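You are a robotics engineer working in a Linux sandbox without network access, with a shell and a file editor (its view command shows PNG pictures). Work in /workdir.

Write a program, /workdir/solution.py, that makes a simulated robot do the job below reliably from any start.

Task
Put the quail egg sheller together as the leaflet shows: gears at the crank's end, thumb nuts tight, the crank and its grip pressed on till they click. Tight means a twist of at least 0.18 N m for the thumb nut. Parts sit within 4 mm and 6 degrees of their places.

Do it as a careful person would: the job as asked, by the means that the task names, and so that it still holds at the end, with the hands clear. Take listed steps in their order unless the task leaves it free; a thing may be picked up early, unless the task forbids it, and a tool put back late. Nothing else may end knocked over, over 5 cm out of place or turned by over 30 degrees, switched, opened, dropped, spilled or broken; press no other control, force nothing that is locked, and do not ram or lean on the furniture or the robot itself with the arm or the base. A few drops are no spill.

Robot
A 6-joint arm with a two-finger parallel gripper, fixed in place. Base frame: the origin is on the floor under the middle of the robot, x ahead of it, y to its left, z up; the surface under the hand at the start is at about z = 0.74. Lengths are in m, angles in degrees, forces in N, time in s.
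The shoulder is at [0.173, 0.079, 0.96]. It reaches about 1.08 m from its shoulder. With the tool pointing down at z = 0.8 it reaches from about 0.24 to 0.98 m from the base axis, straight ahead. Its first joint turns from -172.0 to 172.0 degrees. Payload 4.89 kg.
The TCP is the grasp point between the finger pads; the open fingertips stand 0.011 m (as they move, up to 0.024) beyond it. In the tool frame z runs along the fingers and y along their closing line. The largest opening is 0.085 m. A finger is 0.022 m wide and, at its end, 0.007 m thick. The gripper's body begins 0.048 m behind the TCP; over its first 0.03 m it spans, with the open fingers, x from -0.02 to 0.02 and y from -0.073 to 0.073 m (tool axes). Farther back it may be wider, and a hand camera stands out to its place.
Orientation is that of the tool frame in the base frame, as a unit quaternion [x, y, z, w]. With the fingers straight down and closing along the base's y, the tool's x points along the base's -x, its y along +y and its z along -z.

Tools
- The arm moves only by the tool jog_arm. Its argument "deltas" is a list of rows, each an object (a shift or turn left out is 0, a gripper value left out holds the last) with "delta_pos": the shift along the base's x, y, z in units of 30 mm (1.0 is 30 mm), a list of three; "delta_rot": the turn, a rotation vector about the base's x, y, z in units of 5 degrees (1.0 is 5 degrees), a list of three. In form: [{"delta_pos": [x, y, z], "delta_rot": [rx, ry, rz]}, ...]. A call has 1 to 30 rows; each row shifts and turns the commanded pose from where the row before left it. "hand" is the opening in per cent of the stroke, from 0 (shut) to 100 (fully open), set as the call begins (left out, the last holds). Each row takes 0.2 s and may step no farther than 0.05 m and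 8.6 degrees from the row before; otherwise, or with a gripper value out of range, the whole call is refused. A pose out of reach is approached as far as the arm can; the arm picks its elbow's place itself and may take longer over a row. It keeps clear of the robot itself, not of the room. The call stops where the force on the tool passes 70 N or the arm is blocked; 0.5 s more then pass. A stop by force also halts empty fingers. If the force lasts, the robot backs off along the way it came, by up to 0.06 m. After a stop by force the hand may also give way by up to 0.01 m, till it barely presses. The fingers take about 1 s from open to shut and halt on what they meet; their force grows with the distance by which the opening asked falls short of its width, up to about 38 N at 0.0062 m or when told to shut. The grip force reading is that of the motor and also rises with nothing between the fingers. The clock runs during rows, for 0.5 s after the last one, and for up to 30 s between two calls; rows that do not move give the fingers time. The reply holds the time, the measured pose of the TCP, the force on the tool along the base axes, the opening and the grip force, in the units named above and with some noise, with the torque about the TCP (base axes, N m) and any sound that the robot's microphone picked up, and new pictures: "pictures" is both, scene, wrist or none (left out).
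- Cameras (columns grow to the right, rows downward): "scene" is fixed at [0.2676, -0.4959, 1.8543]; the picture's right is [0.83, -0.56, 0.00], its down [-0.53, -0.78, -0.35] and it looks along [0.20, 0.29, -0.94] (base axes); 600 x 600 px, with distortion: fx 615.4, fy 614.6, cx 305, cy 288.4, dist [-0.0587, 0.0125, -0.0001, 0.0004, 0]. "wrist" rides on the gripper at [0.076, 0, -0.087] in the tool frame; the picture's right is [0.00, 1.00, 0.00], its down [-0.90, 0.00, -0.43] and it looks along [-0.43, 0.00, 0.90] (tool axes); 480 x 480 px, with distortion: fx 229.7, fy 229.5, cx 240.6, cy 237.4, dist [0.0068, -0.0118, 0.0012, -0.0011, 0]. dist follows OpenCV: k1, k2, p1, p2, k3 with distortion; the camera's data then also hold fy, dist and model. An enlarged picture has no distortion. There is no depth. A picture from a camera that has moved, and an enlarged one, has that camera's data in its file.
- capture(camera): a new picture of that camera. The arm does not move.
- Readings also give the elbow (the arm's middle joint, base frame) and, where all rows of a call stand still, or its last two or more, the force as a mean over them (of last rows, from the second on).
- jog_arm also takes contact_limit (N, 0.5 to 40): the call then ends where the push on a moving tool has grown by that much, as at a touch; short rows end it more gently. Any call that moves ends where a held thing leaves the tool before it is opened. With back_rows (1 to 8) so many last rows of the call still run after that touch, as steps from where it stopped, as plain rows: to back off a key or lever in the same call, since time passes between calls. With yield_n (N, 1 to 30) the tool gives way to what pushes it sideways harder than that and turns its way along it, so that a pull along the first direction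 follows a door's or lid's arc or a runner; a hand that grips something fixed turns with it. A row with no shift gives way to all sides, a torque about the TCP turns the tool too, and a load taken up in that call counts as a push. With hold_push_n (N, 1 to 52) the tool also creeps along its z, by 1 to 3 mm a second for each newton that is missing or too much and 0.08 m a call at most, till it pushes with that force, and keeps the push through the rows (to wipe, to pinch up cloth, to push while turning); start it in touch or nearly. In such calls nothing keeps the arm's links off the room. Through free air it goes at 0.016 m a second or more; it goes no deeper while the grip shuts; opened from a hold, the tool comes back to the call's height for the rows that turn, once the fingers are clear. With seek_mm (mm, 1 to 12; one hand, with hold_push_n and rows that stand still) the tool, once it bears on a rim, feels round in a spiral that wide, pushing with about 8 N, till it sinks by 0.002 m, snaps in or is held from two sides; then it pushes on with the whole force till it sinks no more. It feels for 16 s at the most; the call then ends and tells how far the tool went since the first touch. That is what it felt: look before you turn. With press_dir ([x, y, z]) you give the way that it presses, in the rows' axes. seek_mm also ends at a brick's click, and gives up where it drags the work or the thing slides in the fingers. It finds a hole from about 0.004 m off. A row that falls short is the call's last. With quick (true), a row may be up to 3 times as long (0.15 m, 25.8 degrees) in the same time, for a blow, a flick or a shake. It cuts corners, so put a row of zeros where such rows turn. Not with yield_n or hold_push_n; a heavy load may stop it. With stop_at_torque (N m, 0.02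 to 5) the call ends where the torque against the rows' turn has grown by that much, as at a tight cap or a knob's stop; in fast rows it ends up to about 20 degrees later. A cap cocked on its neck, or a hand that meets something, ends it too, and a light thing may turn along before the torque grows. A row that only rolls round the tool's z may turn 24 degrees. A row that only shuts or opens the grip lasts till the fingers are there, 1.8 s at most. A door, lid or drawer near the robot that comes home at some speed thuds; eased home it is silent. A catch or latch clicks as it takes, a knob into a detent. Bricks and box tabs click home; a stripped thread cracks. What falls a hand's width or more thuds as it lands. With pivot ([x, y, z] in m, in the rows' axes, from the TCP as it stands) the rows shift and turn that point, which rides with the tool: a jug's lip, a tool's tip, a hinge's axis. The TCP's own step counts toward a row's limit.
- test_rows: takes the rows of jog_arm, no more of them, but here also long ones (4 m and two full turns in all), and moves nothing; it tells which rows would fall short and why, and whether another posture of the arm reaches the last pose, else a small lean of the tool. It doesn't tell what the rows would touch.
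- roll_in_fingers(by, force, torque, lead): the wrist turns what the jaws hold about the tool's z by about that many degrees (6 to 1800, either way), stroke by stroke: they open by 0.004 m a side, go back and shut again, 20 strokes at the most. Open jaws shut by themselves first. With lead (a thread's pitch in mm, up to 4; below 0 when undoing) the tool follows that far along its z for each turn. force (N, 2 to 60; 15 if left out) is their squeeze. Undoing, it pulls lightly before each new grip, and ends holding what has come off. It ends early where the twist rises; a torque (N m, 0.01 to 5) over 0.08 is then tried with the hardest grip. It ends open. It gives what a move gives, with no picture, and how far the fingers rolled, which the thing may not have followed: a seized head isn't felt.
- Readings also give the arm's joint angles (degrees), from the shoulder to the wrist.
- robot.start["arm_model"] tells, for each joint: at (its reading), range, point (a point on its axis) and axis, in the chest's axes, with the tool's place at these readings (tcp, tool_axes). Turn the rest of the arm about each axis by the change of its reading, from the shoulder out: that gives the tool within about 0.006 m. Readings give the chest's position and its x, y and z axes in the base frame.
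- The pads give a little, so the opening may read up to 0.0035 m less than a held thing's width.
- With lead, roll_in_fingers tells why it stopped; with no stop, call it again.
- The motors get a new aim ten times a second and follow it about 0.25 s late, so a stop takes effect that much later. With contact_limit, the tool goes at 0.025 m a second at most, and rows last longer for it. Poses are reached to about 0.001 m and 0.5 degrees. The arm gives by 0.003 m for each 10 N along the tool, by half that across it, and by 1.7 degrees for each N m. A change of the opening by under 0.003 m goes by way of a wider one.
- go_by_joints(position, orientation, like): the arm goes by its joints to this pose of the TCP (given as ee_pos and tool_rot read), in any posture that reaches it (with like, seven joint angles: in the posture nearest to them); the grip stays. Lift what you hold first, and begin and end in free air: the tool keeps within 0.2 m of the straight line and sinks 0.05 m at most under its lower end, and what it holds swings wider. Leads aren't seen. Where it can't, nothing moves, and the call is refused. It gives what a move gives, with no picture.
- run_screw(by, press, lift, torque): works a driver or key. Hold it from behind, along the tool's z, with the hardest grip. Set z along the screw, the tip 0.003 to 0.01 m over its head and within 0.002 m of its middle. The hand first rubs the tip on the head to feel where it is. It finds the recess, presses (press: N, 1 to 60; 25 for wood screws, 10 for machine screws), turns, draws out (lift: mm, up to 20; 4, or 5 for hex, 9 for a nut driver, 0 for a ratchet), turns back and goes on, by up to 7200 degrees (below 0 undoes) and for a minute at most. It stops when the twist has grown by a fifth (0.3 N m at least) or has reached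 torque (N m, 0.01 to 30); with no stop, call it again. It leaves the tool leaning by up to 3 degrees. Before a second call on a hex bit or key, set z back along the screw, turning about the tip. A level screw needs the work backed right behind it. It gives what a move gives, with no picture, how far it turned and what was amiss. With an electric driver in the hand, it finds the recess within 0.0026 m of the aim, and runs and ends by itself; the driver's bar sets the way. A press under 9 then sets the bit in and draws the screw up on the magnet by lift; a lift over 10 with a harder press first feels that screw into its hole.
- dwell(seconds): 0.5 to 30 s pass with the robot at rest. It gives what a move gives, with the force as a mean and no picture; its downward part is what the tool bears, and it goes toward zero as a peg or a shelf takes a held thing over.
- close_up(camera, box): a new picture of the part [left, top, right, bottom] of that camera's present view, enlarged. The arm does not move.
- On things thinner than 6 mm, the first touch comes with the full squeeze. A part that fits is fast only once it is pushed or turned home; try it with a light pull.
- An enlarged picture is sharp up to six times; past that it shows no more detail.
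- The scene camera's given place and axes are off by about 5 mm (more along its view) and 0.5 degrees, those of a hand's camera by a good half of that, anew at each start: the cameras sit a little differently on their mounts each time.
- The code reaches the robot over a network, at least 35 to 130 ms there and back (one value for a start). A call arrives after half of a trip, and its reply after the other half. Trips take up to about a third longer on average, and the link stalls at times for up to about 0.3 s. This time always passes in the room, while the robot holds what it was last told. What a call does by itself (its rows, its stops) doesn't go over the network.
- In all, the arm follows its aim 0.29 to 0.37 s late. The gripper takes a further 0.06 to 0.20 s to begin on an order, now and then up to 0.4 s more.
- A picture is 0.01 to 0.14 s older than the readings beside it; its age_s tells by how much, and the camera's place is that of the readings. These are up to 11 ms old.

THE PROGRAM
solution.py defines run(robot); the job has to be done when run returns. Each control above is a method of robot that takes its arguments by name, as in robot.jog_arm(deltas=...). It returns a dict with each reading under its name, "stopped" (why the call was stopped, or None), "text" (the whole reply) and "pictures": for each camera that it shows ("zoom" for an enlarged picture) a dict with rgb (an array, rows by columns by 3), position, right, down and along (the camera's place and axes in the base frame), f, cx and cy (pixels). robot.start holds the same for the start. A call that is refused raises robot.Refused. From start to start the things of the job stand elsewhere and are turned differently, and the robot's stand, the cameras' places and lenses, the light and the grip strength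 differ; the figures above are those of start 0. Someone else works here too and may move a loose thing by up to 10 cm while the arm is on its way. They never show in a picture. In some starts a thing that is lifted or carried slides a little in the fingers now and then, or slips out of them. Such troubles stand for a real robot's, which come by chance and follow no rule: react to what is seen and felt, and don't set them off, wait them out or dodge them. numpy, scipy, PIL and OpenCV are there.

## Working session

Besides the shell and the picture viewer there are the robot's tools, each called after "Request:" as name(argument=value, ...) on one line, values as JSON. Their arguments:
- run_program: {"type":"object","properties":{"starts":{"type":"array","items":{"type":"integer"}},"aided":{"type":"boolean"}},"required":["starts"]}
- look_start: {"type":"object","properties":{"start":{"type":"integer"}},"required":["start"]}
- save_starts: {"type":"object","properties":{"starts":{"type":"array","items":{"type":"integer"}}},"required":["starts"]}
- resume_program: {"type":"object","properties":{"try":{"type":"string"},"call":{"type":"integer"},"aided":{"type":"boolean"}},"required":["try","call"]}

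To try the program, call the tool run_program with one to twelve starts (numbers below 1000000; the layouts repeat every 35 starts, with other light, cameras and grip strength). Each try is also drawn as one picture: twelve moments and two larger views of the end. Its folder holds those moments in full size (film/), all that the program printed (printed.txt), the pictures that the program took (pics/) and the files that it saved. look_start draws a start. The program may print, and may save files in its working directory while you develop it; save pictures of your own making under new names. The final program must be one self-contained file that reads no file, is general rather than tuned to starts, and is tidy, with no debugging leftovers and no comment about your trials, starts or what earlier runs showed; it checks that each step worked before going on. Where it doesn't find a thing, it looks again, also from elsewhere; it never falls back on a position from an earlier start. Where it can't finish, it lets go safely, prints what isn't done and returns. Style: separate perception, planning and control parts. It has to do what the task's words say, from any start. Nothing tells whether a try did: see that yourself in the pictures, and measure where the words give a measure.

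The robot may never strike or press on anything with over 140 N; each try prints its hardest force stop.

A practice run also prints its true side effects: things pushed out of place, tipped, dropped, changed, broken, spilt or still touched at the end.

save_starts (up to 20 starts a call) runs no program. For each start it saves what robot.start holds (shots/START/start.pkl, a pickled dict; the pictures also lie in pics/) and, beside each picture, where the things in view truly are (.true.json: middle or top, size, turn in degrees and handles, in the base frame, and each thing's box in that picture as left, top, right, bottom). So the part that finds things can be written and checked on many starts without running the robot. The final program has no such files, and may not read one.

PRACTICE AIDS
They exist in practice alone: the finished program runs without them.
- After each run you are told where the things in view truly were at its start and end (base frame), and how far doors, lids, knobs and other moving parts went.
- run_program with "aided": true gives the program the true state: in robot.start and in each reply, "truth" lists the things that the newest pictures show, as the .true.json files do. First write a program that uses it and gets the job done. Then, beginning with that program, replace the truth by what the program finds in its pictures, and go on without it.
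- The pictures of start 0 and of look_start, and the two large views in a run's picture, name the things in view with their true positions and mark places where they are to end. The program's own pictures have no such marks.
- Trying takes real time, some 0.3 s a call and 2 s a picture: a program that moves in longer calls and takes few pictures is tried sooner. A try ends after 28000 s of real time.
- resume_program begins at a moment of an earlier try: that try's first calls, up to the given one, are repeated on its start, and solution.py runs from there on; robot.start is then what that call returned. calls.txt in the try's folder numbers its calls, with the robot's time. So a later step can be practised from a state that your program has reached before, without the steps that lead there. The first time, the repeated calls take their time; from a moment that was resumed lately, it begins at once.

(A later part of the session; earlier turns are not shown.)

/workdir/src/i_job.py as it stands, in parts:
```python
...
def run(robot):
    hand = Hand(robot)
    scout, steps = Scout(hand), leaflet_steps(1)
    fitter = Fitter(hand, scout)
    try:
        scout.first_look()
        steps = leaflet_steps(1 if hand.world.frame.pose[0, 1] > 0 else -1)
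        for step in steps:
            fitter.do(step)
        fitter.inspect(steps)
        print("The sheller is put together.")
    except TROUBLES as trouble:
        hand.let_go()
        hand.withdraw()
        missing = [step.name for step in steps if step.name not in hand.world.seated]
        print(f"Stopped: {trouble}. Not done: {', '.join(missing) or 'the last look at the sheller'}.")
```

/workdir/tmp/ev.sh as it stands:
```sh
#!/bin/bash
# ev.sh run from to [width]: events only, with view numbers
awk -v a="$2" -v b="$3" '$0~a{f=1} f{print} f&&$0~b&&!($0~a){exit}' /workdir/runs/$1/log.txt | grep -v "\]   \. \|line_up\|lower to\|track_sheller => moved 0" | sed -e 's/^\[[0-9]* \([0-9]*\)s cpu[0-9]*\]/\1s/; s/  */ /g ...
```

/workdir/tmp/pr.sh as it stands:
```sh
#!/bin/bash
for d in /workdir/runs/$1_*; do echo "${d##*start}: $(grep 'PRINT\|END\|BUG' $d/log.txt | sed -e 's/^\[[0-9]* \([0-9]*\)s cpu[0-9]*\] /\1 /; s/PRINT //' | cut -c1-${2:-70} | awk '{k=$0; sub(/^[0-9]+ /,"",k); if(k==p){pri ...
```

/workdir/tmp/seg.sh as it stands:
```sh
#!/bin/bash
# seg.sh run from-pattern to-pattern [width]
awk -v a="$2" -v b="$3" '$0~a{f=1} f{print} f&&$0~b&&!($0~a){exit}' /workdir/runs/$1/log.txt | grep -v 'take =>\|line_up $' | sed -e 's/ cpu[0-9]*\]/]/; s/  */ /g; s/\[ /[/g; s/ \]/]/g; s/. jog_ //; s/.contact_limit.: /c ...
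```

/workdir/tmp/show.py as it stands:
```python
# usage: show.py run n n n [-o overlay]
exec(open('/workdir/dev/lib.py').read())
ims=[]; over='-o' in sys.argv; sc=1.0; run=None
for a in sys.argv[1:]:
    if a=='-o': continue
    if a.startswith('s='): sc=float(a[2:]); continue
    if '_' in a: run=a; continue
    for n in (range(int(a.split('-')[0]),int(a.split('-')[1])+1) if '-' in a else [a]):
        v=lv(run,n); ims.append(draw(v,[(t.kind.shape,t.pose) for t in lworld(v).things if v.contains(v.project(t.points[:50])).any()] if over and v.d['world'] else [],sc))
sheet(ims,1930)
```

Request:
run_program(starts=[8,15,19,22,24,26,28,29,30,31,32,33], aided=true)

```text
start 8: the program ran to its end; ended at 1128 s after 582 calls; force stops 0; side effects: none; picture: runs/017_start8/film.png
truly, at the start (base frame, m): sheller frame middle [0.684, -0.074, 0.797], turned 15.0 degrees; rubber roller middle [0.572, 0.176, 0.771], turned -90.0 degrees; rubber roller middle [0.622, 0.176, 0.771], turned -90.0 degrees; feed spiral middle [0.676, 0.175, 0.771], turned -90.0 degrees; shell pan middle [0.739, 0.174, 0.759], turned -90.0 degrees; side pane middle [0.792, 0.174, 0.79], turned -90.0 degrees; side pane middle [0.824, 0.173, 0.79], turned -90.0 degrees; red sheller cover middle [0.793, -0.365, 0.762], turned -90.0 degrees; white hopper middle [0.648, -0.258, 0.771], turned -16.0 degrees; hopper stopper middle [0.717, -0.56, 0.753], turned -106.0 degrees; blue egg catcher middle [0.546, -0.483, 0.765], turned 70.0 degrees; worm shaft middle [0.708, -0.463, 0.81], turned -90.0 degrees; thumb nut middle [0.559, -0.223, 0.748], turned -111.0 degrees; thumb nut middle [0.648, -0.323, 0.758], turned 16.0 degrees; crank middle [0.573, -0.381, 0.762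], turned 74.0 degrees; red crank grip middle [0.514, -0.395, 0.753], turned 44.0 degrees
truly, at the end (base frame, m): sheller frame middle [0.684, -0.074, 0.797], turned 15.0 degrees; side pane middle [0.716, -0.11, 0.794], turned -165.0 degrees; red sheller cover middle [0.716, -0.066, 0.847], turned 15.0 degrees; white hopper middle [0.729, -0.069, 0.854], turned 0.0 degrees; hopper stopper middle [0.73, -0.069, 0.881], turned -61.0 degrees; blue egg catcher middle [0.577, -0.104, 0.773], turned -73.0 degrees; worm shaft middle [0.817, -0.072, 0.814], turned -55.0 degrees; thumb nut middle [0.559, -0.223, 0.748], turned -111.0 degrees; thumb nut middle [0.648, -0.323, 0.758], turned 16.0 degrees; crank middle [0.834, -0.067, 0.874], turned 15.0 degrees; red crank grip middle [0.853, -0.061, 0.884], turned 82.0 degrees; sheller leaflet middle [0.98, -0.141, 0.873], turned -91.0 degrees; crank board middle [0.708, -0.365, 0.756], turned -90.0 degrees

start 15: the program ran to its end; ended at 2303 s after 1367 calls; force stops 0; side effects: none; picture: runs/017_start15/film.png
truly, at the start (base frame, m): sheller frame middle [0.635, -0.274, 0.797], turned -79.0 degrees; rubber roller middle [0.425, 0.052, 0.751], turned -85.0 degrees; rubber roller middle [0.533, 0.021, 0.771], turned -90.0 degrees; feed spiral middle [0.587, 0.021, 0.771], turned -90.0 degrees; shell pan middle [0.65, 0.02, 0.759], turned -90.0 degrees; side pane middle [0.703, 0.02, 0.79], turned -90.0 degrees; side pane middle [0.735, 0.02, 0.79], turned -90.0 degrees; red sheller cover middle [0.685, -0.575, 0.762], turned -90.0 degrees; white hopper middle [0.453, -0.364, 0.761], turned -103.0 degrees; hopper stopper middle [0.575, -0.57, 0.763], turned -90.0 degrees; blue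 egg catcher middle [0.49, -0.727, 0.759], turned 21.0 degrees; worm shaft middle [0.6, -0.673, 0.81], turned -90.0 degrees; thumb nut middle [0.429, -0.478, 0.748], turned -107.0 degrees; thumb nut middle [0.462, -0.531, 0.758], turned 38.0 degrees; crank middle [0.518, -0.591, 0.762], turned -90.0 degrees; red crank grip middle [0.421, -0.63, 0.753], turned 109.0 degrees
truly, at the end (base frame, m): sheller frame middle [0.635, -0.274, 0.797], turned -79.0 degrees; rubber roller middle [0.652, -0.297, 0.788], turned -79.0 degrees; rubber roller middle [0.629, -0.302, 0.788], turned -79.0 degrees; side pane middle [0.597, -0.305, 0.794], turned 101.0 degrees; red sheller cover middle [0.634, -0.308, 0.858], turned -81.0 degrees; white hopper middle [0.628, -0.322, 0.862], turned -105.0 degrees; hopper stopper middle [0.566, -0.525, 0.763], turned -66.0 degrees; blue egg catcher middle [0.614, -0.166, 0.773], turned -76.0 degrees; worm shaft middle [0.624, -0.407, 0.814], turned -73.0 degrees; thumb nut middle [0.429, -0.478, 0.748], turned -107.0 degrees; thumb nut middle [0.462, -0.531, 0.758], turned 38.0 degrees; crank middle [0.652, -0.559, 0.759], turned -53.0 degrees; red crank grip middle [0.421, -0.63, 0.753], turned 109.0 degrees; crank board middle [0.6, -0.575, 0.756], turned -90.0 degrees; sheller leaflet middle [0.895, -0.336, 0.873], turned -82.0 degrees

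start 19: the program ran to its end; ended at 1221 s after 644 calls; force stops 0; side effects: none; picture: runs/017_start19/film.png
truly, at the start (base frame, m): sheller frame middle [0.55, -0.126, 0.797], turned -82.0 degrees; rubber roller middle [0.382, 0.192, 0.771], turned -90.0 degrees; rubber roller middle [0.432, 0.192, 0.771], turned -90.0 degrees; feed spiral middle [0.486, 0.192, 0.771], turned -90.0 degrees; shell pan middle [0.549, 0.192, 0.759], turned -90.0 degrees; side pane middle [0.602, 0.192, 0.79], turned -90.0 degrees; side pane middle [0.634, 0.192, 0.79], turned -90.0 degrees; red sheller cover middle [0.585, -0.425, 0.762], turned -90.0 degrees; white hopper middle [0.351, -0.239, 0.761], turned -114.0 degrees; hopper stopper middle [0.483, -0.464, 0.763], turned 48.0 degrees; blue egg catcher middle [0.376, -0.564, 0.766], turned -132.0 degrees; worm shaft middle [0.5, -0.523, 0.81], turned -90.0 degrees; thumb nut middle [0.41, -0.345, 0.758], turned 7.0 degrees; thumb nut middle [0.327, -0.372, 0.748], turned -143.0 degrees; crank middle [0.418, -0.442, 0.762], turned -90.0 degrees; red crank grip middle [0.36, -0.421, 0.763], turned -60.0 degrees
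truly, at the end (base frame, m): sheller frame middle [0.55, -0.126, 0.797], turned -82.0 degrees; rubber roller middle [0.566, -0.151, 0.788], turned -82.0 degrees; rubber roller middle [0.542, -0.153, 0.788], turned -82.0 degrees; side pane middle [0.511, -0.155, 0.794], turned 98.0 degrees; red sheller cover middle [0.555, -0.159, 0.847], turned -82.0 degrees; white hopper middle [0.551, -0.17, 0.854], turned -134.0 degrees; hopper stopper middle [0.55, -0.17, 0.881], turned 74.0 degrees; blue egg catcher middle [0.535, -0.016, 0.773], turned -118.0 degrees; worm shaft middle [0.537, -0.258, 0.814], turned -128.0 degrees; thumb nut middle [0.41, -0.345, 0.758], turned 7.0 degrees; thumb nut middle [0.327, -0.372, 0.748], turned -143.0 degrees; crank middle [0.539, -0.276, 0.875], turned -83.0 degrees; red crank grip middle [0.542, -0.295, 0.884], turned -69.0 degrees; crank board middle [0.5, -0.425, 0.756], turned -90.0 degrees; sheller leaflet middle [0.804, -0.178, 0.873], turned -96.0 degrees

start 22: the program ran to its end; ended at 1269 s after 657 calls; force stops 0; side effects: none; picture: runs/017_start22/film.png
truly, at the start (base frame, m): sheller frame middle [0.725, -0.118, 0.797], turned -87.0 degrees; rubber roller middle [0.573, 0.183, 0.771], turned -94.0 degrees; rubber roller middle [0.623, 0.18, 0.771], turned -94.0 degrees; feed spiral middle [0.677, 0.176, 0.771], turned -94.0 degrees; shell pan middle [0.739, 0.172, 0.759], turned -94.0 degrees; side pane middle [0.792, 0.168, 0.79], turned -94.0 degrees; side pane middle [0.824, 0.166, 0.79], turned -94.0 degrees; red sheller cover middle [0.792, -0.416, 0.762], turned -90.0 degrees; white hopper middle [0.581, -0.199, 0.761], turned 149.0 degrees; hopper stopper middle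 [0.678, -0.328, 0.763], turned -45.0 degrees; blue egg catcher middle [0.717, -0.588, 0.759], turned -4.0 degrees; worm shaft middle [0.708, -0.514, 0.81], turned -90.0 degrees; thumb nut middle [0.56, -0.333, 0.758], turned 76.0 degrees; thumb nut middle [0.559, -0.399, 0.758], turned -55.0 degrees; crank middle [0.625, -0.433, 0.762], turned -90.0 degrees; red crank grip middle [0.522, -0.48, 0.753], turned 32.0 degrees
truly, at the end (base frame, m): sheller frame middle [0.725, -0.118, 0.797], turned -87.0 degrees; rubber roller middle [0.738, -0.143, 0.788], turned -87.0 degrees; side pane middle [0.683, -0.142, 0.794], turned 93.0 degrees; red sheller cover middle [0.728, -0.151, 0.847], turned -87.0 degrees; white hopper middle [0.723, -0.163, 0.854], turned 102.0 degrees; hopper stopper middle [0.723, -0.164, 0.881], turned 0.0 degrees; blue egg catcher middle [0.719, -0.008, 0.773], turned -143.0 degrees; worm shaft middle [0.7, -0.248, 0.814], turned -69.0 degrees; thumb nut middle [0.56, -0.333, 0.758], turned 76.0 degrees; thumb nut middle [0.559, -0.399, 0.758], turned -55.0 degrees; crank middle [0.701, -0.266, 0.874], turned -88.0 degrees; red crank grip middle [0.701, -0.285, 0.884], turned -28.0 degrees; crank board middle [0.707, -0.416, 0.756], turned -90.0 degrees; sheller leaflet middle [0.995, -0.121, 0.873], turned -89.0 degrees

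start 24: the program ran to its end; ended at 1228 s after 629 calls; force stops 0; side effects: none; picture: runs/017_start24/film.png
truly, at the start (base frame, m): sheller frame middle [0.513, -0.039, 0.797], turned -177.0 degrees; rubber roller middle [0.433, 0.221, 0.771], turned -90.0 degrees; rubber roller middle [0.483, 0.221, 0.771], turned -90.0 degrees; feed spiral middle [0.537, 0.221, 0.771], turned -90.0 degrees; shell pan middle [0.6, 0.22, 0.759], turned -90.0 degrees; side pane middle [0.653, 0.22, 0.79], turned -90.0 degrees; side pane middle [0.685, 0.22, 0.79], turned -90.0 degrees; red sheller cover middle [0.635, -0.375, 0.762], turned -90.0 degrees; white hopper middle [0.547, -0.188, 0.761], turned -13.0 degrees; hopper stopper middle [0.458, -0.162, 0.753], turned 165.0 degrees; blue egg catcher middle [0.474, -0.557, 0.759], turned 148.0 degrees; worm shaft middle [0.55, -0.473, 0.81], turned -90.0 degrees; thumb nut middle [0.387, -0.242, 0.748], turned -83.0 degrees; thumb nut middle [0.481, -0.322, 0.758], turned -37.0 degrees; crank middle [0.468, -0.392, 0.762], turned -90.0 degrees; red crank grip middle [0.387, -0.433, 0.753], turned 15.0 degrees
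truly, at the end (base frame, m): sheller frame middle [0.513, -0.039, 0.797], turned -177.0 degrees; red sheller cover middle [0.481, -0.04, 0.847], turned -177.0 degrees; white hopper middle [0.468, -0.035, 0.854], turned 7.0 degrees; hopper stopper middle [0.467, -0.034, 0.881], turned -107.0 degrees; blue egg catcher middle [0.623, -0.034, 0.773], turned -162.0 degrees; worm shaft middle [0.383, -0.014, 0.814], turned -45.0 degrees; thumb nut middle [0.387, -0.242, 0.748], turned -83.0 degrees; thumb nut middle [0.481, -0.322, 0.758], turned -37.0 degrees; crank middle [0.365, -0.014, 0.875], turned -177.0 degrees; red crank grip middle [0.346, -0.015, 0.885], turned 62.0 degrees; roller board middle [0.555, 0.22, 0.758], turned -90.0 degrees; sheller leaflet middle [0.844, -0.138, 0.873], turned -87.0 degrees

start 26: the program ran to its end; ended at 1136 s after 589 calls; force stops 0; side effects: none; picture: runs/017_start26/film.png
truly, at the start (base frame, m): sheller frame middle [0.477, -0.037, 0.797], turned -26.0 degrees; rubber roller middle [0.371, 0.224, 0.771], turned -84.0 degrees; rubber roller middle [0.421, 0.229, 0.771], turned -84.0 degrees; feed spiral middle [0.475, 0.235, 0.771], turned -84.0 degrees; shell pan middle [0.537, 0.24, 0.759], turned -84.0 degrees; side pane middle [0.59, 0.246, 0.79], turned -84.0 degrees; side pane middle [0.622, 0.249, 0.79], turned -84.0 degrees; red sheller cover middle [0.585, -0.375, 0.762], turned -90.0 degrees; white hopper middle [0.486, -0.335, 0.771], turned -112.0 degrees; hopper stopper middle [0.475, -0.208, 0.753], turned 163.0 degrees; blue egg catcher middle [0.574, -0.529, 0.759], turned 180.0 degrees; worm shaft middle [0.5, -0.473, 0.81], turned -90.0 degrees; thumb nut middle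 [0.419, -0.286, 0.758], turned 146.0 degrees; thumb nut middle [0.388, -0.34, 0.758], turned -90.0 degrees; crank middle [0.418, -0.392, 0.762], turned -90.0 degrees; red crank grip middle [0.379, -0.385, 0.763], turned -60.0 degrees
truly, at the end (base frame, m): sheller frame middle [0.477, -0.037, 0.797], turned -26.0 degrees; side pane middle [0.478, -0.085, 0.794], turned 154.0 degrees; red sheller cover middle [0.506, -0.052, 0.847], turned -26.0 degrees; white hopper middle [0.514, -0.063, 0.854], turned -92.0 degrees; hopper stopper middle [0.513, -0.062, 0.881], turned 6.0 degrees; blue egg catcher middle [0.377, 0.01, 0.773], turned -145.0 degrees; worm shaft middle [0.579, -0.122, 0.814], turned -66.0 degrees; thumb nut middle [0.419, -0.286, 0.758], turned 146.0 degrees; thumb nut middle [0.388, -0.34, 0.758], turned -90.0 degrees; crank middle [0.594, -0.13, 0.875], turned -29.0 degrees; red crank grip middle [0.611, -0.139, 0.885], turned -16.0 degrees; sheller leaflet middle [0.801, -0.118, 0.873], turned -84.0 degrees; crank board middle [0.5, -0.375, 0.756], turned -90.0 degrees

start 28: the program ran to its end; ended at 1173 s after 600 calls; force stops 0; side effects: none; picture: runs/017_start28/film.png
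truly, at the start (base frame, m): sheller frame middle [0.633, -0.112, 0.797], turned -89.0 degrees; rubber roller middle [0.427, 0.193, 0.751], turned 95.0 degrees; rubber roller middle [0.533, 0.171, 0.771], turned -90.0 degrees; feed spiral middle [0.815, 0.216, 0.753], turned -105.0 degrees; shell pan middle [0.65, 0.17, 0.759], turned -90.0 degrees; side pane middle [0.703, 0.17, 0.79], turned -90.0 degrees; side pane middle [0.735, 0.17, 0.79], turned -90.0 degrees; red sheller cover middle [0.685, -0.425, 0.762], turned -90.0 degrees; white hopper middle [0.462, -0.15, 0.761], turned 101.0 degrees; hopper stopper middle [0.508, -0.597, 0.753], turned 36.0 degrees; blue egg catcher middle [0.457, -0.34, 0.769], turned -77.0 degrees; worm shaft middle [0.6, -0.523, 0.81], turned -90.0 degrees; thumb nut middle [0.515, -0.269, 0.748], turned 169.0 degrees; thumb nut middle [0.523, -0.315, 0.758], turned -99.0 degrees; crank middle [0.518, -0.442, 0.762], turned -90.0 degrees; red crank grip middle [0.437, -0.435, 0.753], turned -115.0 degrees
truly, at the end (base frame, m): sheller frame middle [0.633, -0.112, 0.797], turned -89.0 degrees; rubber roller middle [0.645, -0.137, 0.788], turned -89.0 degrees; rubber roller middle [0.622, -0.138, 0.788], turned -89.0 degrees; side pane middle [0.59, -0.134, 0.794], turned 91.0 degrees; red sheller cover middle [0.633, -0.144, 0.847], turned -89.0 degrees; white hopper middle [0.627, -0.156, 0.854], turned 60.0 degrees; hopper stopper middle [0.627, -0.157, 0.881], turned 68.0 degrees; blue egg catcher middle [0.631, -0.001, 0.773], turned 37.0 degrees; worm shaft middle [0.603, -0.241, 0.814], turned -65.0 degrees; thumb nut middle [0.515, -0.269, 0.748], turned 169.0 degrees; thumb nut middle [0.523, -0.315, 0.758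], turned -99.0 degrees; crank middle [0.603, -0.259, 0.874], turned -89.0 degrees; red crank grip middle [0.604, -0.278, 0.884], turned -149.0 degrees; crank board middle [0.6, -0.425, 0.756], turned -90.0 degrees; sheller leaflet middle [0.909, -0.16, 0.873], turned -83.0 degrees

start 29: the program ran to its end; ended at 1322 s after 676 calls; force stops 0; side effects: none; picture: runs/017_start29/film.png
truly, at the start (base frame, m): sheller frame middle [0.53, -0.172, 0.797], turned 16.0 degrees; rubber roller middle [0.433, 0.171, 0.771], turned -90.0 degrees; rubber roller middle [0.367, 0.168, 0.751], turned 89.0 degrees; feed spiral middle [0.537, 0.171, 0.771], turned -90.0 degrees; shell pan middle [0.6, 0.17, 0.759], turned -90.0 degrees; side pane middle [0.653, 0.17, 0.79], turned -90.0 degrees; side pane middle [0.685, 0.17, 0.79], turned -90.0 degrees; red sheller cover middle [0.635, -0.425, 0.762], turned -90.0 degrees; white hopper middle [0.521, -0.601, 0.761], turned 141.0 degrees; hopper stopper middle [0.531, -0.432, 0.763], turned 50.0 degrees; blue egg catcher middle [0.433, -0.584, 0.759], turned -96.0 degrees; worm shaft middle [0.55, -0.523, 0.81], turned -90.0 degrees; thumb nut middle [0.495, -0.354, 0.758], turned 157.0 degrees; thumb nut middle [0.404, -0.38, 0.758], turned -107.0 degrees; crank middle [0.468, -0.442, 0.762], turned -90.0 degrees; red crank grip middle [0.36, -0.542, 0.753], turned -78.0 degrees
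truly, at the end (base frame, m): sheller frame middle [0.53, -0.172, 0.797], turned 16.0 degrees; rubber roller middle [0.552, -0.153, 0.788], turned 16.0 degrees; side pane middle [0.563, -0.207, 0.794], turned -164.0 degrees; red sheller cover middle [0.561, -0.163, 0.847], turned 16.0 degrees; white hopper middle [0.573, -0.167, 0.854], turned -111.0 degrees; hopper stopper middle [0.573, -0.167, 0.881], turned -57.0 degrees; blue egg catcher middle [0.422, -0.203, 0.773], turned -33.0 degrees; worm shaft middle [0.662, -0.167, 0.814], turned -63.0 degrees; thumb nut middle [0.495, -0.354, 0.758], turned 157.0 degrees; thumb nut middle [0.404, -0.38, 0.758], turned -107.0 degrees; crank middle [0.679, -0.162, 0.875], turned 16.0 degrees; red crank grip middle [0.697, -0.157, 0.885], turned -52.0 degrees; sheller leaflet middle [0.84, -0.073, 0.873], turned -93.0 degrees

start 30: the program ran to its end; ended at 1154 s after 580 calls; force stops 0; side effects: none; picture: runs/017_start30/film.png
truly, at the start (base frame, m): sheller frame middle [0.693, -0.228, 0.797], turned -90.0 degrees; rubber roller middle [0.533, 0.071, 0.771], turned -90.0 degrees; rubber roller middle [0.478, -0.038, 0.751], turned -93.0 degrees; feed spiral middle [0.637, 0.071, 0.771], turned -90.0 degrees; shell pan middle [0.7, 0.07, 0.759], turned -90.0 degrees; side pane middle [0.753, 0.07, 0.79], turned -90.0 degrees; side pane middle [0.785, 0.07, 0.79], turned -90.0 degrees; red sheller cover middle [0.735, -0.525, 0.762], turned -90.0 degrees; white hopper middle [0.479, -0.193, 0.761], turned -173.0 degrees; hopper stopper middle [0.626, -0.692, 0.753], turned 144.0 degrees; blue egg catcher middle [0.493, -0.7, 0.759], turned 76.0 degrees; worm shaft middle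 [0.65, -0.623, 0.81], turned -90.0 degrees; thumb nut middle [0.578, -0.375, 0.748], turned 103.0 degrees; thumb nut middle [0.519, -0.408, 0.758], turned 105.0 degrees; crank middle [0.567, -0.492, 0.762], turned -82.0 degrees; red crank grip middle [0.522, -0.547, 0.763], turned -90.0 degrees
truly, at the end (base frame, m): sheller frame middle [0.693, -0.228, 0.797], turned -90.0 degrees; rubber roller middle [0.706, -0.253, 0.788], turned -90.0 degrees; side pane middle [0.651, -0.251, 0.794], turned 90.0 degrees; red sheller cover middle [0.694, -0.261, 0.847], turned -90.0 degrees; white hopper middle [0.689, -0.273, 0.854], turned 149.0 degrees; hopper stopper middle [0.689, -0.274, 0.881], turned -61.0 degrees; blue egg catcher middle [0.694, -0.117, 0.773], turned 48.0 degrees; worm shaft middle [0.662, -0.358, 0.814], turned -83.0 degrees; thumb nut middle [0.578, -0.375, 0.748], turned 103.0 degrees; thumb nut middle [0.519, -0.408, 0.758], turned 105.0 degrees; crank middle [0.663, -0.375, 0.875], turned -89.0 degrees; red crank grip middle [0.663, -0.395, 0.884], turned -98.0 degrees; crank board middle [0.65, -0.525, 0.756], turned -90.0 degrees; sheller leaflet middle [0.94, -0.261, 0.873], turned -89.0 degrees

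start 31: the program ran to its end; ended at 1173 s after 614 calls; force stops 0; side effects: none; picture: runs/017_start31/film.png
truly, at the start (base frame, m): sheller frame middle [0.498, -0.114, 0.797], turned -179.0 degrees; rubber roller middle [0.396, 0.175, 0.761], turned -110.0 degrees; rubber roller middle [0.473, 0.216, 0.771], turned -94.0 degrees; feed spiral middle [0.527, 0.212, 0.771], turned -94.0 degrees; shell pan middle [0.59, 0.206, 0.759], turned -94.0 degrees; side pane middle [0.643, 0.203, 0.79], turned -94.0 degrees; side pane middle [0.675, 0.201, 0.79], turned -94.0 degrees; red sheller cover middle [0.635, -0.425, 0.762], turned -90.0 degrees; white hopper middle [0.464, -0.234, 0.761], turned -10.0 degrees; hopper stopper middle [0.617, -0.586, 0.753], turned 64.0 degrees; blue egg catcher middle [0.404, -0.58, 0.759], turned 14.0 degrees; worm shaft middle [0.55, -0.523, 0.81], turned -90.0 degrees; thumb nut middle [0.43, -0.313, 0.758], turned -12.0 degrees; thumb nut middle [0.415, -0.376, 0.758], turned -16.0 degrees; crank middle [0.443, -0.475, 0.762], turned 135.0 degrees; red crank grip middle [0.38, -0.446, 0.753], turned -17.0 degrees
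truly, at the end (base frame, m): sheller frame middle [0.498, -0.114, 0.797], turned -179.0 degrees; red sheller cover middle [0.465, -0.114, 0.847], turned -179.0 degrees; white hopper middle [0.453, -0.109, 0.854], turned 24.0 degrees; hopper stopper middle [0.453, -0.109, 0.881], turned 88.0 degrees; blue egg catcher middle [0.609, -0.112, 0.773], turned -113.0 degrees; worm shaft middle [0.368, -0.084, 0.814], turned -2.0 degrees; thumb nut middle [0.43, -0.313, 0.758], turned -12.0 degrees; thumb nut middle [0.415, -0.376, 0.758], turned -16.0 degrees; crank middle [0.35, -0.084, 0.875], turned -179.0 degrees; red crank grip middle [0.331, -0.085, 0.885], turned -37.0 degrees; roller board middle [0.546, 0.21, 0.758], turned -94.0 degrees; sheller leaflet middle [0.838, -0.145, 0.873], turned -93.0 degrees; crank board middle [0.55, -0.425, 0.756], turned -90.0 degrees

start 32: the program ran to its end; ended at 1052 s after 548 calls; force stops 0; side effects: none; picture: runs/017_start32/film.png
truly, at the start (base frame, m): sheller frame middle [0.547, -0.1, 0.797], turned 168.0 degrees; rubber roller middle [0.411, 0.173, 0.771], turned -85.0 degrees; rubber roller middle [0.461, 0.177, 0.771], turned -85.0 degrees; feed spiral middle [0.515, 0.182, 0.771], turned -85.0 degrees; shell pan middle [0.578, 0.186, 0.759], turned -85.0 degrees; side pane middle [0.631, 0.191, 0.79], turned -85.0 degrees; side pane middle [0.662, 0.194, 0.79], turned -85.0 degrees; red sheller cover middle [0.635, -0.425, 0.762], turned -90.0 degrees; white hopper middle [0.378, -0.569, 0.761], turned -28.0 degrees; hopper stopper middle [0.532, -0.43, 0.763], turned 100.0 degrees; blue egg catcher middle [0.479, -0.529, 0.769], turned -156.0 degrees; worm shaft middle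 [0.55, -0.523, 0.81], turned -90.0 degrees; thumb nut middle [0.44, -0.25, 0.748], turned -74.0 degrees; thumb nut middle [0.365, -0.332, 0.748], turned -144.0 degrees; crank middle [0.468, -0.442, 0.762], turned -90.0 degrees; red crank grip middle [0.419, -0.4, 0.763], turned 55.0 degrees
truly, at the end (base frame, m): sheller frame middle [0.547, -0.1, 0.797], turned 168.0 degrees; side pane middle [0.517, -0.137, 0.794], turned 168.0 degrees; red sheller cover middle [0.515, -0.093, 0.847], turned 168.0 degrees; white hopper middle [0.504, -0.085, 0.854], turned 37.0 degrees; hopper stopper middle [0.503, -0.085, 0.881], turned -13.0 degrees; blue egg catcher middle [0.654, -0.123, 0.773], turned -125.0 degrees; worm shaft middle [0.427, -0.043, 0.814], turned -50.0 degrees; thumb nut middle [0.44, -0.25, 0.748], turned -74.0 degrees; thumb nut middle [0.365, -0.332, 0.748], turned -144.0 degrees; crank middle [0.41, -0.039, 0.875], turned 169.0 degrees; red crank grip middle [0.391, -0.035, 0.885], turned 86.0 degrees; roller board middle [0.533, 0.182, 0.758], turned -85.0 degrees; sheller leaflet middle [0.849, -0.164, 0.873], turned -100.0 degrees

start 33: the program ran to its end; ended at 2108 s after 1237 calls; force stops 0; side effects: none; picture: runs/017_start33/film.png
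truly, at the start (base frame, m): sheller frame middle [0.618, -0.163, 0.797], turned -91.0 degrees; rubber roller middle [0.4, 0.188, 0.761], turned 88.0 degrees; rubber roller middle [0.479, 0.168, 0.771], turned -92.0 degrees; feed spiral middle [0.533, 0.166, 0.771], turned -92.0 degrees; shell pan middle [0.596, 0.162, 0.759], turned -92.0 degrees; side pane middle [0.649, 0.16, 0.79], turned -92.0 degrees; side pane middle [0.681, 0.159, 0.79], turned -92.0 degrees; red sheller cover middle [0.635, -0.475, 0.762], turned -90.0 degrees; white hopper middle [0.456, -0.179, 0.761], turned 63.0 degrees; hopper stopper middle [0.455, -0.308, 0.753], turned -177.0 degrees; blue egg catcher middle [0.493, -0.663, 0.759], turned -131.0 degrees; worm shaft middle [0.55, -0.573, 0.81], turned -90.0 degrees; thumb nut middle [0.367, -0.365, 0.748], turned 106.0 degrees; thumb nut middle [0.39, -0.418, 0.75], turned 130.0 degrees; crank middle [0.448, -0.463, 0.762], turned -113.0 degrees; red crank grip middle [0.379, -0.594, 0.753], turned -126.0 degrees
truly, at the end (base frame, m): sheller frame middle [0.618, -0.163, 0.797], turned -91.0 degrees; rubber roller middle [0.629, -0.19, 0.788], turned -91.0 degrees; rubber roller middle [0.606, -0.188, 0.788], turned -91.0 degrees; side pane middle [0.574, -0.185, 0.794], turned 89.0 degrees; red sheller cover middle [0.617, -0.196, 0.847], turned -91.0 degrees; white hopper middle [0.611, -0.208, 0.854], turned -21.0 degrees; hopper stopper middle [0.612, -0.208, 0.881], turned -160.0 degrees; blue egg catcher middle [0.621, -0.053, 0.773], turned -13.0 degrees; worm shaft middle [0.583, -0.292, 0.814], turned -66.0 degrees; thumb nut middle [0.367, -0.365, 0.748], turned 106.0 degrees; thumb nut middle [0.39, -0.418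, 0.75], turned 130.0 degrees; crank middle [0.583, -0.309, 0.874], turned -92.0 degrees; red crank grip middle [0.582, -0.329, 0.884], turned 172.0 degrees; crank board middle [0.55, -0.475, 0.756], turned -90.0 degrees; sheller leaflet middle [0.842, -0.188, 0.873], turned -93.0 degrees
```

```bash
cd /workdir; tmp/pr.sh 017 60 | sed -e 's/The sheller is put together/done/; s/wall.*//'; python tmp/st.py 017 | cut -c1-330
```

```text
15:  | 74 STAGE catcher 1 | 149 catcher: the fingers met something on the way to the cat++++ | 520 OK catcher 6 | 841 STAGE second pane 0.45 | 1004 OK second pane 2 | 1023 cover: it has slipped out of the fingers | 1106 STAGE shaft 1 | 1229 OK shaft 1 | 1283 STAGE crank 1 | 1443 crank: it does not sit in its place++++ | 1730 SKIP crank | 2024 stopper: it does not go in | 2208 stopper: the sheller is not where it was | 2303 dev stop | 2303 END cpu 368 
19:  | 83 STAGE catcher 1 | 179 OK catcher 1 | 561 STAGE second pane 0.45 | 735 OK second pane 2 | 789 STAGE shaft 1 | 900 OK shaft 1 | 952 STAGE crank 1 | 1105 OK crank 2 | 1221 done. | 1221 END cpu 179 
22:  | 74 STAGE catcher 1 | 178 OK catcher 1 | 208 pan: it cannot be fitted as it lies in the fingers | 538 STAGE second pane 0.45 | 706 OK second pane 2 | 760 STAGE shaft 1 | 876 OK shaft 1 | 928 STAGE crank 1 | 1004 crank: it has slipped out of the fingers | 1130 OK crank 3 | 1189 grip: the grip has been moved | 1269 done. | 1269 END cpu 230 
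24:  | 425 STAGE second pane 0.45 | 596 OK second pane 2 | 709 STAGE hopper 1 | 843 OK hopper 2 | 851 STAGE crank 1 | 987 OK crank 2 | 994 STAGE stopper 0.7 | 1175 OK stopper 3 | 1228 done. | 1228 END cpu 204 
26:  | 361 STAGE first pane 0.45 | 532 OK first pane 2 | 719 STAGE hopper 1 | 726 STAGING FAILED the hopper has been moved | 793 OK hopper 1 | 802 STAGE crank 0.85 | 937 OK crank 2 | 944 STAGE stopper 0.7 | 1088 OK stopper 2 | 1136 done. | 1136 END cpu 183 
28:  | 94 STAGE catcher 1 | 194 OK catcher 1 | 538 STAGE second pane 0.45 | 710 OK second pane 2 | 765 STAGE shaft 1 | 876 OK shaft 1 | 929 STAGE crank 1 | 1075 OK crank 2 | 1172 done. | 1172 END cpu 191 
29:  | 272 second roller: the fingers met something on the way to t | 522 STAGE second pane 0.45 | 702 OK second pane 2 | 821 STAGE hopper 1 | 959 OK hopper 2 | 968 STAGE crank 1 | 1108 OK crank 2 | 1118 STAGE stopper 0.7 | 1267 OK stopper 2 | 1322 done. | 1322 END cpu 204 
30:  | 347 STAGE first pane 0.45 | 518 OK first pane 2 | 695 STAGE hopper 1 | 797 OK hopper 1 | 806 STAGE crank 1 | 943 OK crank 2 | 951 STAGE stopper 0.7 | 1102 OK stopper 2 | 1154 done. | 1154 END cpu 203 
31:  | 84 STAGE catcher 1 | 225 OK catcher 2 | 513 STAGE second pane 0.45 | 590 second pane: it has slipped out of the fingers | 730 OK second pane 3 | 787 STAGE shaft 1 | 894 OK shaft 1 | 947 STAGE crank 1 | 1080 OK crank 2 | 1173 done. | 1173 END cpu 198 
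32:  | 368 STAGE first pane 0.45 | 382 STAGING FAILED it has slipped out of the fingers | 449 OK first pane 1 | 620 STAGE hopper 1 | 718 OK hopper 1 | 726 STAGE crank 1 | 861 OK crank 2 | 869 STAGE stopper 0.7 | 1005 OK stopper 2 | 1052 done. | 1052 END cpu 174 
33:  | 80 STAGE catcher 1 | 227 OK catcher 2 | 485 STAGE first pane 0.45 | 657 OK first pane 2 | 705 second pane: it has slipped out of the fingers | 873 second pane: the pane is not to be found++++ | 1568 SKIP second pane | 1626 STAGE shaft 1 | 1738 OK shaft 1 | 1762 hopper: it has slipped out of the fingers | 1854 STAGE crank 0.85 | 2011 OK crank 2 | 2108 done. | 2108 END cpu 398 
8:  | 72 STAGE catcher 1 | 174 OK catcher 1 | 316 second roller: it has slipped out of the fingers | 510 STAGE second pane 0.45 | 674 OK second pane 2 | 734 STAGE shaft 1 | 841 OK shaft 1 | 895 STAGE crank 1 | 1029 OK crank 2 | 1128 done. | 1128 END cpu 193 
catcher -0 1 0 0 0 1 1 1 0 1 1 1 1 1 0 1 0 1 0 0 1 | q>0.79 d<1.5 a<0.1
pan 5(15:27) 3(19:29) 1 1 1 1 0 0 1 -1 -1 0 0 | q>0.63 d<1.8 a<0.5
roller 7 3 1(19:6) 4 0 7 1 8(24:8) -0(26:7) 3 8(28:8) 6 2(29:15) 5 2 5 -0 3 3(32:12) 7 5(33:8) 6 0 3 | q>0.57 d<1.4 a<0.3
spiral 0 1(19:11) 0 3(24:6) 0 0 0(29:6) 1 -0 1 1(33:6) 0 | q>0.59 d<1.8 a<0.3
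pane 6 -0 0 1 26(19:26) 1 0 12(19:8) 6 0 -12 40(22:6) 26(24:13) 0 1 0(24:7) 1 -11 26 16 6(28:27) -0 -0 14(28:9) 10(29:9) 0 1 28(29:8) 0 1 9 4(30:7) 7(31:6) 0 1 1 4 5 -0 0 9(33:8) 21 0 0 7 | q>0.49 d<1.5 a<0.4
cover 1 0 0 0 4(26:8) 0 1 6 0 0 0 1 | q>0.74 d<1.4 a<0.3
shaft -0 1 0 2 0 0 -0 0(26:7) 0 -0 0 0 0 2 0 -0 3 1 3 | q>0.76 d<1.3 a<0.2
hopper 0 0 0 1 0 -0 0 0 1 1 0 1 0 -0 0 0 -0 1 | q>0.82 d<1.8 a<0.2
crank 0 -1 7 0 -0 3 1 -0 4 0 0 3 1 2 5 1 0 4 0 1 5 0 0 3 -1 -0 4 1 0 5 0 -1 4 1 1 4 | q>0.76 d<7.3 a<6.5
stopper 25(15:41F) 25(15:41F) 25(15:41F) 21(15:55F) 0 20(15:43F) 21(15:41F) -0 0 1 1 3 1 0 0 1 -0 0 1 1 1 0 1 1 0 -0 1 1 0 0 | q>0.76 d<1.6 a<0.3
grip 5 4 4 15 3 14 4 4 5 4 4 | q>0.83 d<2.3 a<0.7
15 pan q0.74 [1 0 0] r[-3 2 0] e1.5; stopper q0.76 [-1 0 0] r[0 -4 0] e0.8; stopper q0.81 [-1 0 0] r[0 -4 0] e0.6; stopper q0.67 [-1 0 0] r[-1 -10 0] e0.3; stopper q0.78 [0 0 0] r[1 -4 0] e0.6
19 crank q0.62 [1 3 2] r[2 -1 -1] e0.9
22 pan q0.70 [1 0 -5] r[-2 -2 0] e5.5; pan q0.74 [0 0 6] r[-1 3 0] e1.7; roller q0.48 [1 0 0] r[0 0 0] e0.7; pane q0.79 [10 0 8] r[0 0 0] e12.1
24 stopper q0.81 [1 0 -2] r[0 4 0] e1.7; stopper q0.30 [0 0 0] r[0 0 0] e0.6
26 pane q0.77 [9 0 14] r[0 -1 0] e16.6; crank q0.50 [1 -2 3] r[-5 1 6] e0.6; stopper q0.29 [-1 0 0] r[0 0 0] e0.9
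28 pane q0.85 [-1 1 0] r[0 0 0] e2.5; crank q0.78 [0 1 1] r[1 -3 0] e1.8
29 pane q0.27 [-1 0 0] r[0 0 0] e0.3; stopper q0.38 [0 0 0] r[0 0 0] e1.1
30 stopper q0.35 [-1 0 0] r[0 0 -1] e0.6
31 pan q0.68 [0 0 8] r[-2 0 0] e2.4; shaft q0.85 [6 -1 5] r[0 9 0] e3.0
32 pan q0.71 [1 0 7] r[-2 0 0] e1.9; crank q0.59 [-2 -1 1] r[-1 1 3] e1.4; stopper q0.29 [0 0 0] r[0 0 0] e0.4
33 catcher q0.88 [1 -2 -3] r[2 0 2] e1.0; pane q0.76 [0 0 0] r[0 0 0] e5.7; crank q0.66 [1 0 2] r[4 0 -4] e0.6
8 cover q0.83 [1 0 2] r[0 2 0] e1.6
```

```bash
cd /workdir && tmp/ev.sh 017_start33 "= second pane" "not to be found" 165 | head -20; tmp/seg.sh 017_start33 "= second pane" "slipped" 150 | tail -5; echo; tmp/ev.sh 017_start15 "STAGE crank" "SKIP" 165 | head -32
```

```text
v 657s do ======== second pane
v106 665s study True pane q0.75 c[648.1 160.6 790.3] yaw 87.8 up[-0. -0. 57.3] true-est [-0.1 -0.6 -0.3] tilt 0 yaw -92.0
v106 665s to_seat width 3 gcost 0.0 [648.1 160.6 841.4] lean[-0. -0.] yaw 88 open 21 rise 0 cost 1.3 -> [574.1 -185. 845.7] lean[0. -0.] yaw -91 open 15 rise 0 cost 
v110 691s look_at_held pane q0.76 change [0.1 -0.2 0.] r[-0. 0. 0.2] true-est [-0.2 -0.2 -5.7] tilt 0 yaw 89.0
v110 705s PRINT second pane: it has slipped out of the fingers
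v119 728s examine 130 pane q0.40 c[583.2 -187. 843.9] yaw 89.0 up[2.2 -1.1 57.2] true-est [-9.2 2. -49.9] tilt 0 yaw 89.0
v122 737s examine 20 pane q0.40 c[586.5 -183.5 831.] yaw 88.8 up[0. 0.5 57.3] true-est [-12.5 -1.5 -37.] tilt 0 yaw 89.0
v122 737s study False pane q0.40 c[583.2 -187. 843.9] yaw 89.0 up[2.2 -1.1 57.2] true-est [-9.2 2. -49.9] tilt 0 yaw 89.0
v135 767s take_stock frame 0.58 [618 -164 801]; leaflet 0.57 [822 -186 873]; rack 0.54 [550 164 759]; board 0.66 [548 -475 756]; cover 0.79 [635 -475 763]; pane 0.72
v138 781s examine 20 pane q0.31 c[434.8 383.5 738.] yaw -179.9 up[0.2 57.3 0.1] true-est [139.2 -568.5 56.] tilt 0 yaw 89.0
v141 788s examine 130 pane q0.37 c[434.4 383.5 737.8] yaw -179.9 up[0.2 57.3 -0.1] true-est [139.6 -568.5 56.2] tilt 0 yaw 89.0
v144 796s examine 20 pane q0.28 c[434.1 383.7 737.1] yaw 180.0 up[-0.3 57.3 0.2] true-est [139.9 -568.7 56.9] tilt 0 yaw 89.0
v144 796s study False pane q0.37 c[434.4 383.5 737.8] yaw -179.9 up[0.2 57.3 -0.1] true-est [139.6 -568.5 56.2] tilt 0 yaw 89.0
v157 824s take_stock frame 0.59 [617 -164 801]; leaflet 0.57 [822 -186 873]; rack 0.54 [550 164 759]; board 0.66 [548 -475 756]; cover 0.79 [635 -475 763]; pane 0.72
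v160 838s examine 20 pane q0.10 c[454.3 320. 794.6] yaw 177.2 up[-8.3 56.5 4.8] true-est [119.7 -505. -0.6] tilt 0 yaw 89.0
v163 845s examine 130 pane q0.22 c[434.8 383.9 741.9] yaw -179.8 up[-0. 57.3 -0.] true-est [139.2 -568.9 52.1] tilt 0 yaw 89.0
v163 845s study False pane q0.33 c[455.1 325.8 804.3] yaw 178.4 up[-2.1 57.1 3.9] true-est [118.9 -510.8 -10.3] tilt 0 yaw 89.0
v176 873s take_stock frame 0.59 [618 -163 801]; leaflet 0.57 [822 -186 873]; rack 0.54 [550 164 759]; board 0.66 [548 -475 756]; cover 0.79 [635 -475 763]; pane 0.72
v176 873s PRINT second pane: the pane is not to be found
[329 691s] lower to [574.2 -183.7 847.4] ((81.3,),-1.5,45)
[330 693s] 4 [0.1 -0.2 0.] {cl6} -> [575.1 -182.9 954.4] F [0.1 -0.2 -0.4] T [0.01,0.01,0.01] gap 2.6 j56.9 
[331 699s] 30 [-0.3 -0.2 -28.2] {cl2.2} -> [574.6 -183.4 927.] F [0.5 0. 0.1] T [0.01,0.04,-0.03] gap 2.6 j56.9 
[332 705s] 30 [-0.1 -0.1 -59.] {cl2.2} -> [574.3 -184.2 892.] F [-0.4 -0.1 0.4] T [-0.03,-0.02,0.03] gap 0.0 j56.7 row 26: the held thing left the too
[332 705s] PRINT second pane: it has slipped out of the fingers

v 1283s PRINT STAGE crank 1
v277 1301s put_down [503.3 -398.2 763.4] lean[45.6 39.3] yaw -57 open 67 rise 0 cost 9.8
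v278 1308s look_at_held crank q0.79 change [0.5 -0.4 -0.] r[0.1 0.1 0.1] true-est [0.8 -0.4 0.2] tilt 90 yaw 37.0
v278 1315s lower True crank calls 2 off [-0. -0.2 0.2]
v278 1318s do ======== crank
v281 1327s examine 130 crank q0.56 c[495.2 -389.9 749.1] yaw 36.7 up[-5.6 57. 0.3] true-est [0.8 -0.1 -0.1] tilt 90 yaw 37.0
v284 1347s study True crank q0.70 c[495.4 -389.9 749.3] yaw 36.8 up[-6. 57. 0.1] true-est [0.6 -0.1 -0.3] tilt 90 yaw 37.0
v284 1347s to_seat None
v284 1347s to_free_place width 54.6 gcost 4.0 [500.3 -393.1 768.3] lean[20.7 22.4] yaw -55 open 73 rise 0 cost 3.1 -> [483.4 -390. 772.8] lean[-0. -22.] yaw -0 open 
v285 1364s put_down [483.4 -390. 772.8] lean[-0. -22.] yaw -0 open 67 rise 0 cost 22.1
v286 1368s look_at_held crank q0.82 change [0.5 0.2 -0.] r[0.4 -0.1 -0.3] true-est [0.3 -0.5 -0.8] tilt 38 yaw 90.0
v286 1375s lower True crank calls 2 off [0.2 0.4 -0.8]
v289 1386s study True crank q0.81 c[487.2 -389.8 752.9] yaw 87.5 up[-0. -0. 57.3] true-est [-0.2 -0.2 -0.9] tilt 0 yaw 88.0
v289 1386s to_seat width 21.6 gcost 0.0 [486.5 -406.2 767.5] lean[-0. -0.] yaw 87 open 40 rise 0 cost 2.3 -> [628. -406.6 889.1] lean[0. 0.1] yaw -79 open 34 rise 0 
v292 1408s examine 130 sheller q0.28 c[635.7 -272.6 809.9] yaw -78.2 up[0. 0. 57.3]
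v292 1408s track_sheller moved 2.2 frame q0.31 c[634.9 -272.7 800.] yaw -78.6 up[0. 0. 57.3] true-est [0.1 -1.3 -3.] tilt 0 yaw -79.0
v293 1411s look_at_held crank q0.75 change [0.1 -0.4 0.1] r[-0.1 0.1 0.5] true-est [0.4 0. 0.] tilt 0 yaw -79.0
v293 1418s lower True crank calls 2 off [0.7 -0.9 7.]
v296 1443s sits False crank q0.82 off [0.5 2.3 5.6] r[0.4 -6.3 -1.7] true-est [0.6 -0.2 -0.8] tilt 6 yaw -80.0
v296 1443s PRINT crank: it does not sit in its place
v299 1450s examine 130 sheller q0.38 c[634.6 -274.3 809.9] yaw -78.9 up[0. 0. 57.3]
v299 1450s track_sheller moved 2.3 frame q0.39 c[634.7 -274.3 800.] yaw -78.9 up[0. 0. 57.3] true-est [0.3 0.3 -3.] tilt 0 yaw -79.0
v302 1459s examine 130 sheller q0.36 c[634.7 -274.4 809.9] yaw -78.8 up[0. 0. 57.3]
v305 1468s study True crank q0.80 c[635.5 -419.8 881.6] yaw -80.3 up[6.2 0.4 57.] true-est [0.5 -0.2 -0.6] tilt 6 yaw -80.0
v305 1468s to_seat width 21.6 gcost 0.0 [632.4 -402.1 894.3] lean[-6.1 -1.5] yaw 100 open 40 rise 0 cost 1.8 -> [630.3 -406.7 889.1] lean[-0. 0.3] yaw 101 open 34 ri
v309 1512s sits False crank q0.85 off [-1.1 -1.1 5.3] r[0.8 -5.9 -1.9] true-est [0.7 -0.3 -0.5] tilt 6 yaw -81.0
v309 1512s PRINT crank: it does not sit in its place
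v312 1520s examine 130 sheller q0.40 c[634.6 -273.9 809.9] yaw -78.9 up[0. 0. 57.3]
v315 1528s examine 130 sheller q0.39 c[634.7 -274.4 809.9] yaw -78.8 up[0. 0. 57.3]
v318 1537s study True crank q0.82 c[631.3 -420.8 881.6] yaw -80.6 up[6. 0.4 57.] true-est [0.7 -0.2 -0.6] tilt 6 yaw -81.0
v318 1537s to_seat width 21.6 gcost 1.2 [628.2 -402.8 897.3] lean[-5.9 -1.4] yaw -81 open 40 rise 0 cost 1.3 -> [630. -406.6 892.1] lean[-0. 0.3] yaw -79 open 34 ris
v322 1579s sits False crank q0.81 off [-1.1 0.2 7.2] r[0.3 1.8 -2.7] true-est [0.6 0.2 -0.2] tilt 2 yaw -82.0
```

```bash
cd /workdir && tmp/ev.sh 017_start15 "= cover" "STAGE crank" 165 | head -40; tmp/ev.sh 017_start15 "STAGE catcher" "OK catcher" 165 | head -16;  python tmp/show.py s=0.55 017_start33 117-119 017_start15 291 292 294 297 | tail -3
```

```text
v 1004s do ======== cover
v225 1011s study True cover q0.81 c[684.9 -574.5 762.3] yaw -90.0 up[0. 0. 57.3] true-est [0.1 -0.5 -0.3] tilt 0 yaw -90.0
v225 1011s to_seat width 16 gcost 0.0 [688.9 -540.5 781.9] lean[-0. -0.] yaw -90 open 34 rise 0 cost 1.5 -> [638.1 -271.7 866.8] lean[-0. -0.] yaw -79 open 28 rise 0
v226 1023s PRINT cover: it has slipped out of the fingers
v235 1044s examine 130 cover q0.83 c[684.5 -574.7 762.4] yaw -90.3 up[-0. -0. 57.3] true-est [0.5 -0.3 -0.4] tilt 0 yaw -90.0
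v238 1054s study True cover q0.79 c[684.6 -574.5 762.4] yaw -90.2 up[-0. -0. 57.3] true-est [0.4 -0.5 -0.4] tilt 0 yaw -90.0
v238 1054s to_seat width 16 gcost 0.0 [688.8 -540.6 782.] lean[0. 0.] yaw 90 open 34 rise 0 cost 1.8 -> [638.2 -271.4 866.8] lean[-0. -0.] yaw 101 open 28 rise 0 cos
v242 1078s look_at_held cover q0.70 change [0.1 -0. 0.2] r[0.2 -0.2 0.2] true-est [0.3 0.8 0.2] tilt 0 yaw -79.0
v242 1086s lower True cover calls 2 off [0.7 -0.2 0.6]
v245 1097s sits True cover q0.76 off [0.1 0.1 0.1] r[0. 0.1 -0.1] true-est [-0. -0.1 -0.4] tilt 0 yaw -79.0
v248 1106s study True shaft q0.81 c[600.1 -672.6 810.2] yaw 80.7 up[0. -0. 57.3] true-est [-0.1 -0.4 -0.2] tilt 0 yaw -90.0
v248 1106s PRINT STAGE shaft 1
v249 1137s put_down [620. 53.7 778.6] lean[-30. 0.] yaw 90 open 26 rise 0 cost 4.6
v250 1144s look_at_held shaft q0.73 change [0.4 0.1 0.4] r[-0.2 -0.2 0.3] true-est [0.1 0.1 -0.3] tilt 90 yaw 0.0
v250 1154s lower True shaft calls 2 off [0.2 -0.7 -0.]
v250 1157s do ======== shaft
v253 1164s examine 130 shaft q0.39 c[619.6 18.8 755.8] yaw -178.8 up[33.2 46.7 0.3] true-est [0.4 0.2 1.2] tilt 90 yaw 1.0
v256 1172s study True shaft q0.52 c[620.1 19.2 758.] yaw -179.5 up[34.1 46.1 0.4] true-est [-0.1 -0.2 -1.] tilt 90 yaw 1.0
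v256 1172s to_seat width 14 gcost 5.0 [622.3 71.2 779.3] lean[-29.7 5.8] yaw 92 open 32 rise 0 cost 4.6 -> [612. -392.9 865.9] lean[-37.6 -46.8] yaw -39 open 26 rise
v260 1202s look_at_held shaft q0.65 change [-0.2 -0.6 0.4] r[0.3 -0.3 -0.5] true-est [0.1 0. -0.4] tilt 1 yaw -79.0
v260 1217s lower True shaft calls 3 off [-0.3 -0.5 0.6]
v263 1229s sits True shaft q0.79 off [0.5 -0.3 0.2] r[-0.1 0.1 0.] true-est [0.7 0.3 0.] tilt 0 yaw -78.0
v263 1229s PRINT OK shaft 1
v263 1229s do ======== hopper
v266 1236s study True hopper q0.87 c[452.7 -363.7 760.8] yaw -4.4 up[0. -0. 57.3] true-est [0.3 -0.3 0.2] tilt 0 yaw -103.0
v266 1236s to_seat width 54 gcost 0.0 [452.7 -363.7 782.1] lean[-0. -0.] yaw -34 open 72 rise 0 cost 1.1 -> [637.2 -318.3 874.9] lean[0. -0.] yaw -49 open 66 rise 0 
v270 1256s look_at_held hopper q0.88 change [-0.2 -0.1 -0.2] r[-0.2 -0.3 0.] true-est [0.9 0.6 -0.6] tilt 0 yaw -118.0
v270 1264s lower True hopper calls 2 off [-0.1 0.2 0.3]
v273 1274s sits True hopper q0.92 off [-0.1 -0. -0.2] r[-0. -0. -0.] true-est [-0.1 -0.4 0.2] tilt 0 yaw -118.0
v276 1283s study True crank q0.81 c[518. -591.2 762.9] yaw -89.8 up[-0. 0. 57.3] true-est [0. 0.2 -0.9] tilt 0 yaw -90.0
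v276 1283s PRINT STAGE crank 1
v 74s PRINT STAGE catcher 1
v17 98s put_down [483.1 -285. 776.2] lean[0. -23.7] yaw -0 open 66 rise 0 cost 3.1
v18 105s look_at_held catcher q0.68 change [1.2 0.1 0.7] r[-0.1 -0.1 -0.2] true-est [1.4 -0.5 -0.4] tilt 84 yaw -169.0
v18 113s lower True catcher calls 2 off [-0.4 0.1 -0.]
v18 116s do ======== catcher
v21 124s examine 130 catcher q0.66 c[499.9 -281.3 765.3] yaw 63.7 up[55.4 -13. 6.5] true-est [0.1 0.3 -0.3] tilt 84 yaw -122.0
v24 137s study True catcher q0.78 c[499.8 -281.2 765.4] yaw 70.8 up[54.2 -17.5 6.2] true-est [0.2 0.2 -0.4] tilt 84 yaw -122.0
v24 137s to_seat width 55 gcost 2.0 [474.9 -279.4 772.8] lean[-11. -54.4] yaw 10 open 73 rise 0 cost 5.3 -> [612.1 -160.3 798.5] lean[-29.4 -5.8] yaw 101 open 67 ris
v25 149s PRINT catcher: the fingers met something on the way to the catcher
v44 191s take_stock frame 0.58 [635 -274 800]; leaflet 0.67 [874 -340 873]; rack 0.52 [604 20 759]; board 0.65 [597 -575 756]; cover 0.80 [684 -575 762]; pane 0.76 [
v47 201s study True catcher q0.77 c[499.9 -281.3 765.4] yaw 70.6 up[54.3 -17.3 6.2] true-est [0.1 0.3 -0.4] tilt 84 yaw -122.0
v47 201s to_seat width 55 gcost 2.0 [475.1 -279.4 772.9] lean[-10.9 -54.4] yaw 10 open 73 rise 0 cost 5.4 -> [612. -160.3 798.4] lean[-29.4 -5.8] yaw 101 open 67 ris
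v48 213s PRINT catcher: the fingers met something on the way to the catcher
v67 254s take_stock frame 0.58 [635 -274 800]; leaflet 0.67 [874 -340 873]; rack 0.52 [604 20 759]; board 0.65 [597 -575 756]; cover 0.80 [684 -575 762]; pane 0.76 [
v70 263s study True catcher q0.76 c[499.9 -281.2 765.5] yaw 71.2 up[54.1 -17.8 6.1] true-est [0.1 0.2 -0.5] tilt 84 yaw -122.0
v70 263s to_seat width 55 gcost 2.0 [475.1 -279.3 772.9] lean[-11.3 -54.4] yaw -170 open 73 rise 0 cost 5.7 -> [611.9 -160.3 798.4] lean[-29.4 -5.9] yaw -79 open 67 
```

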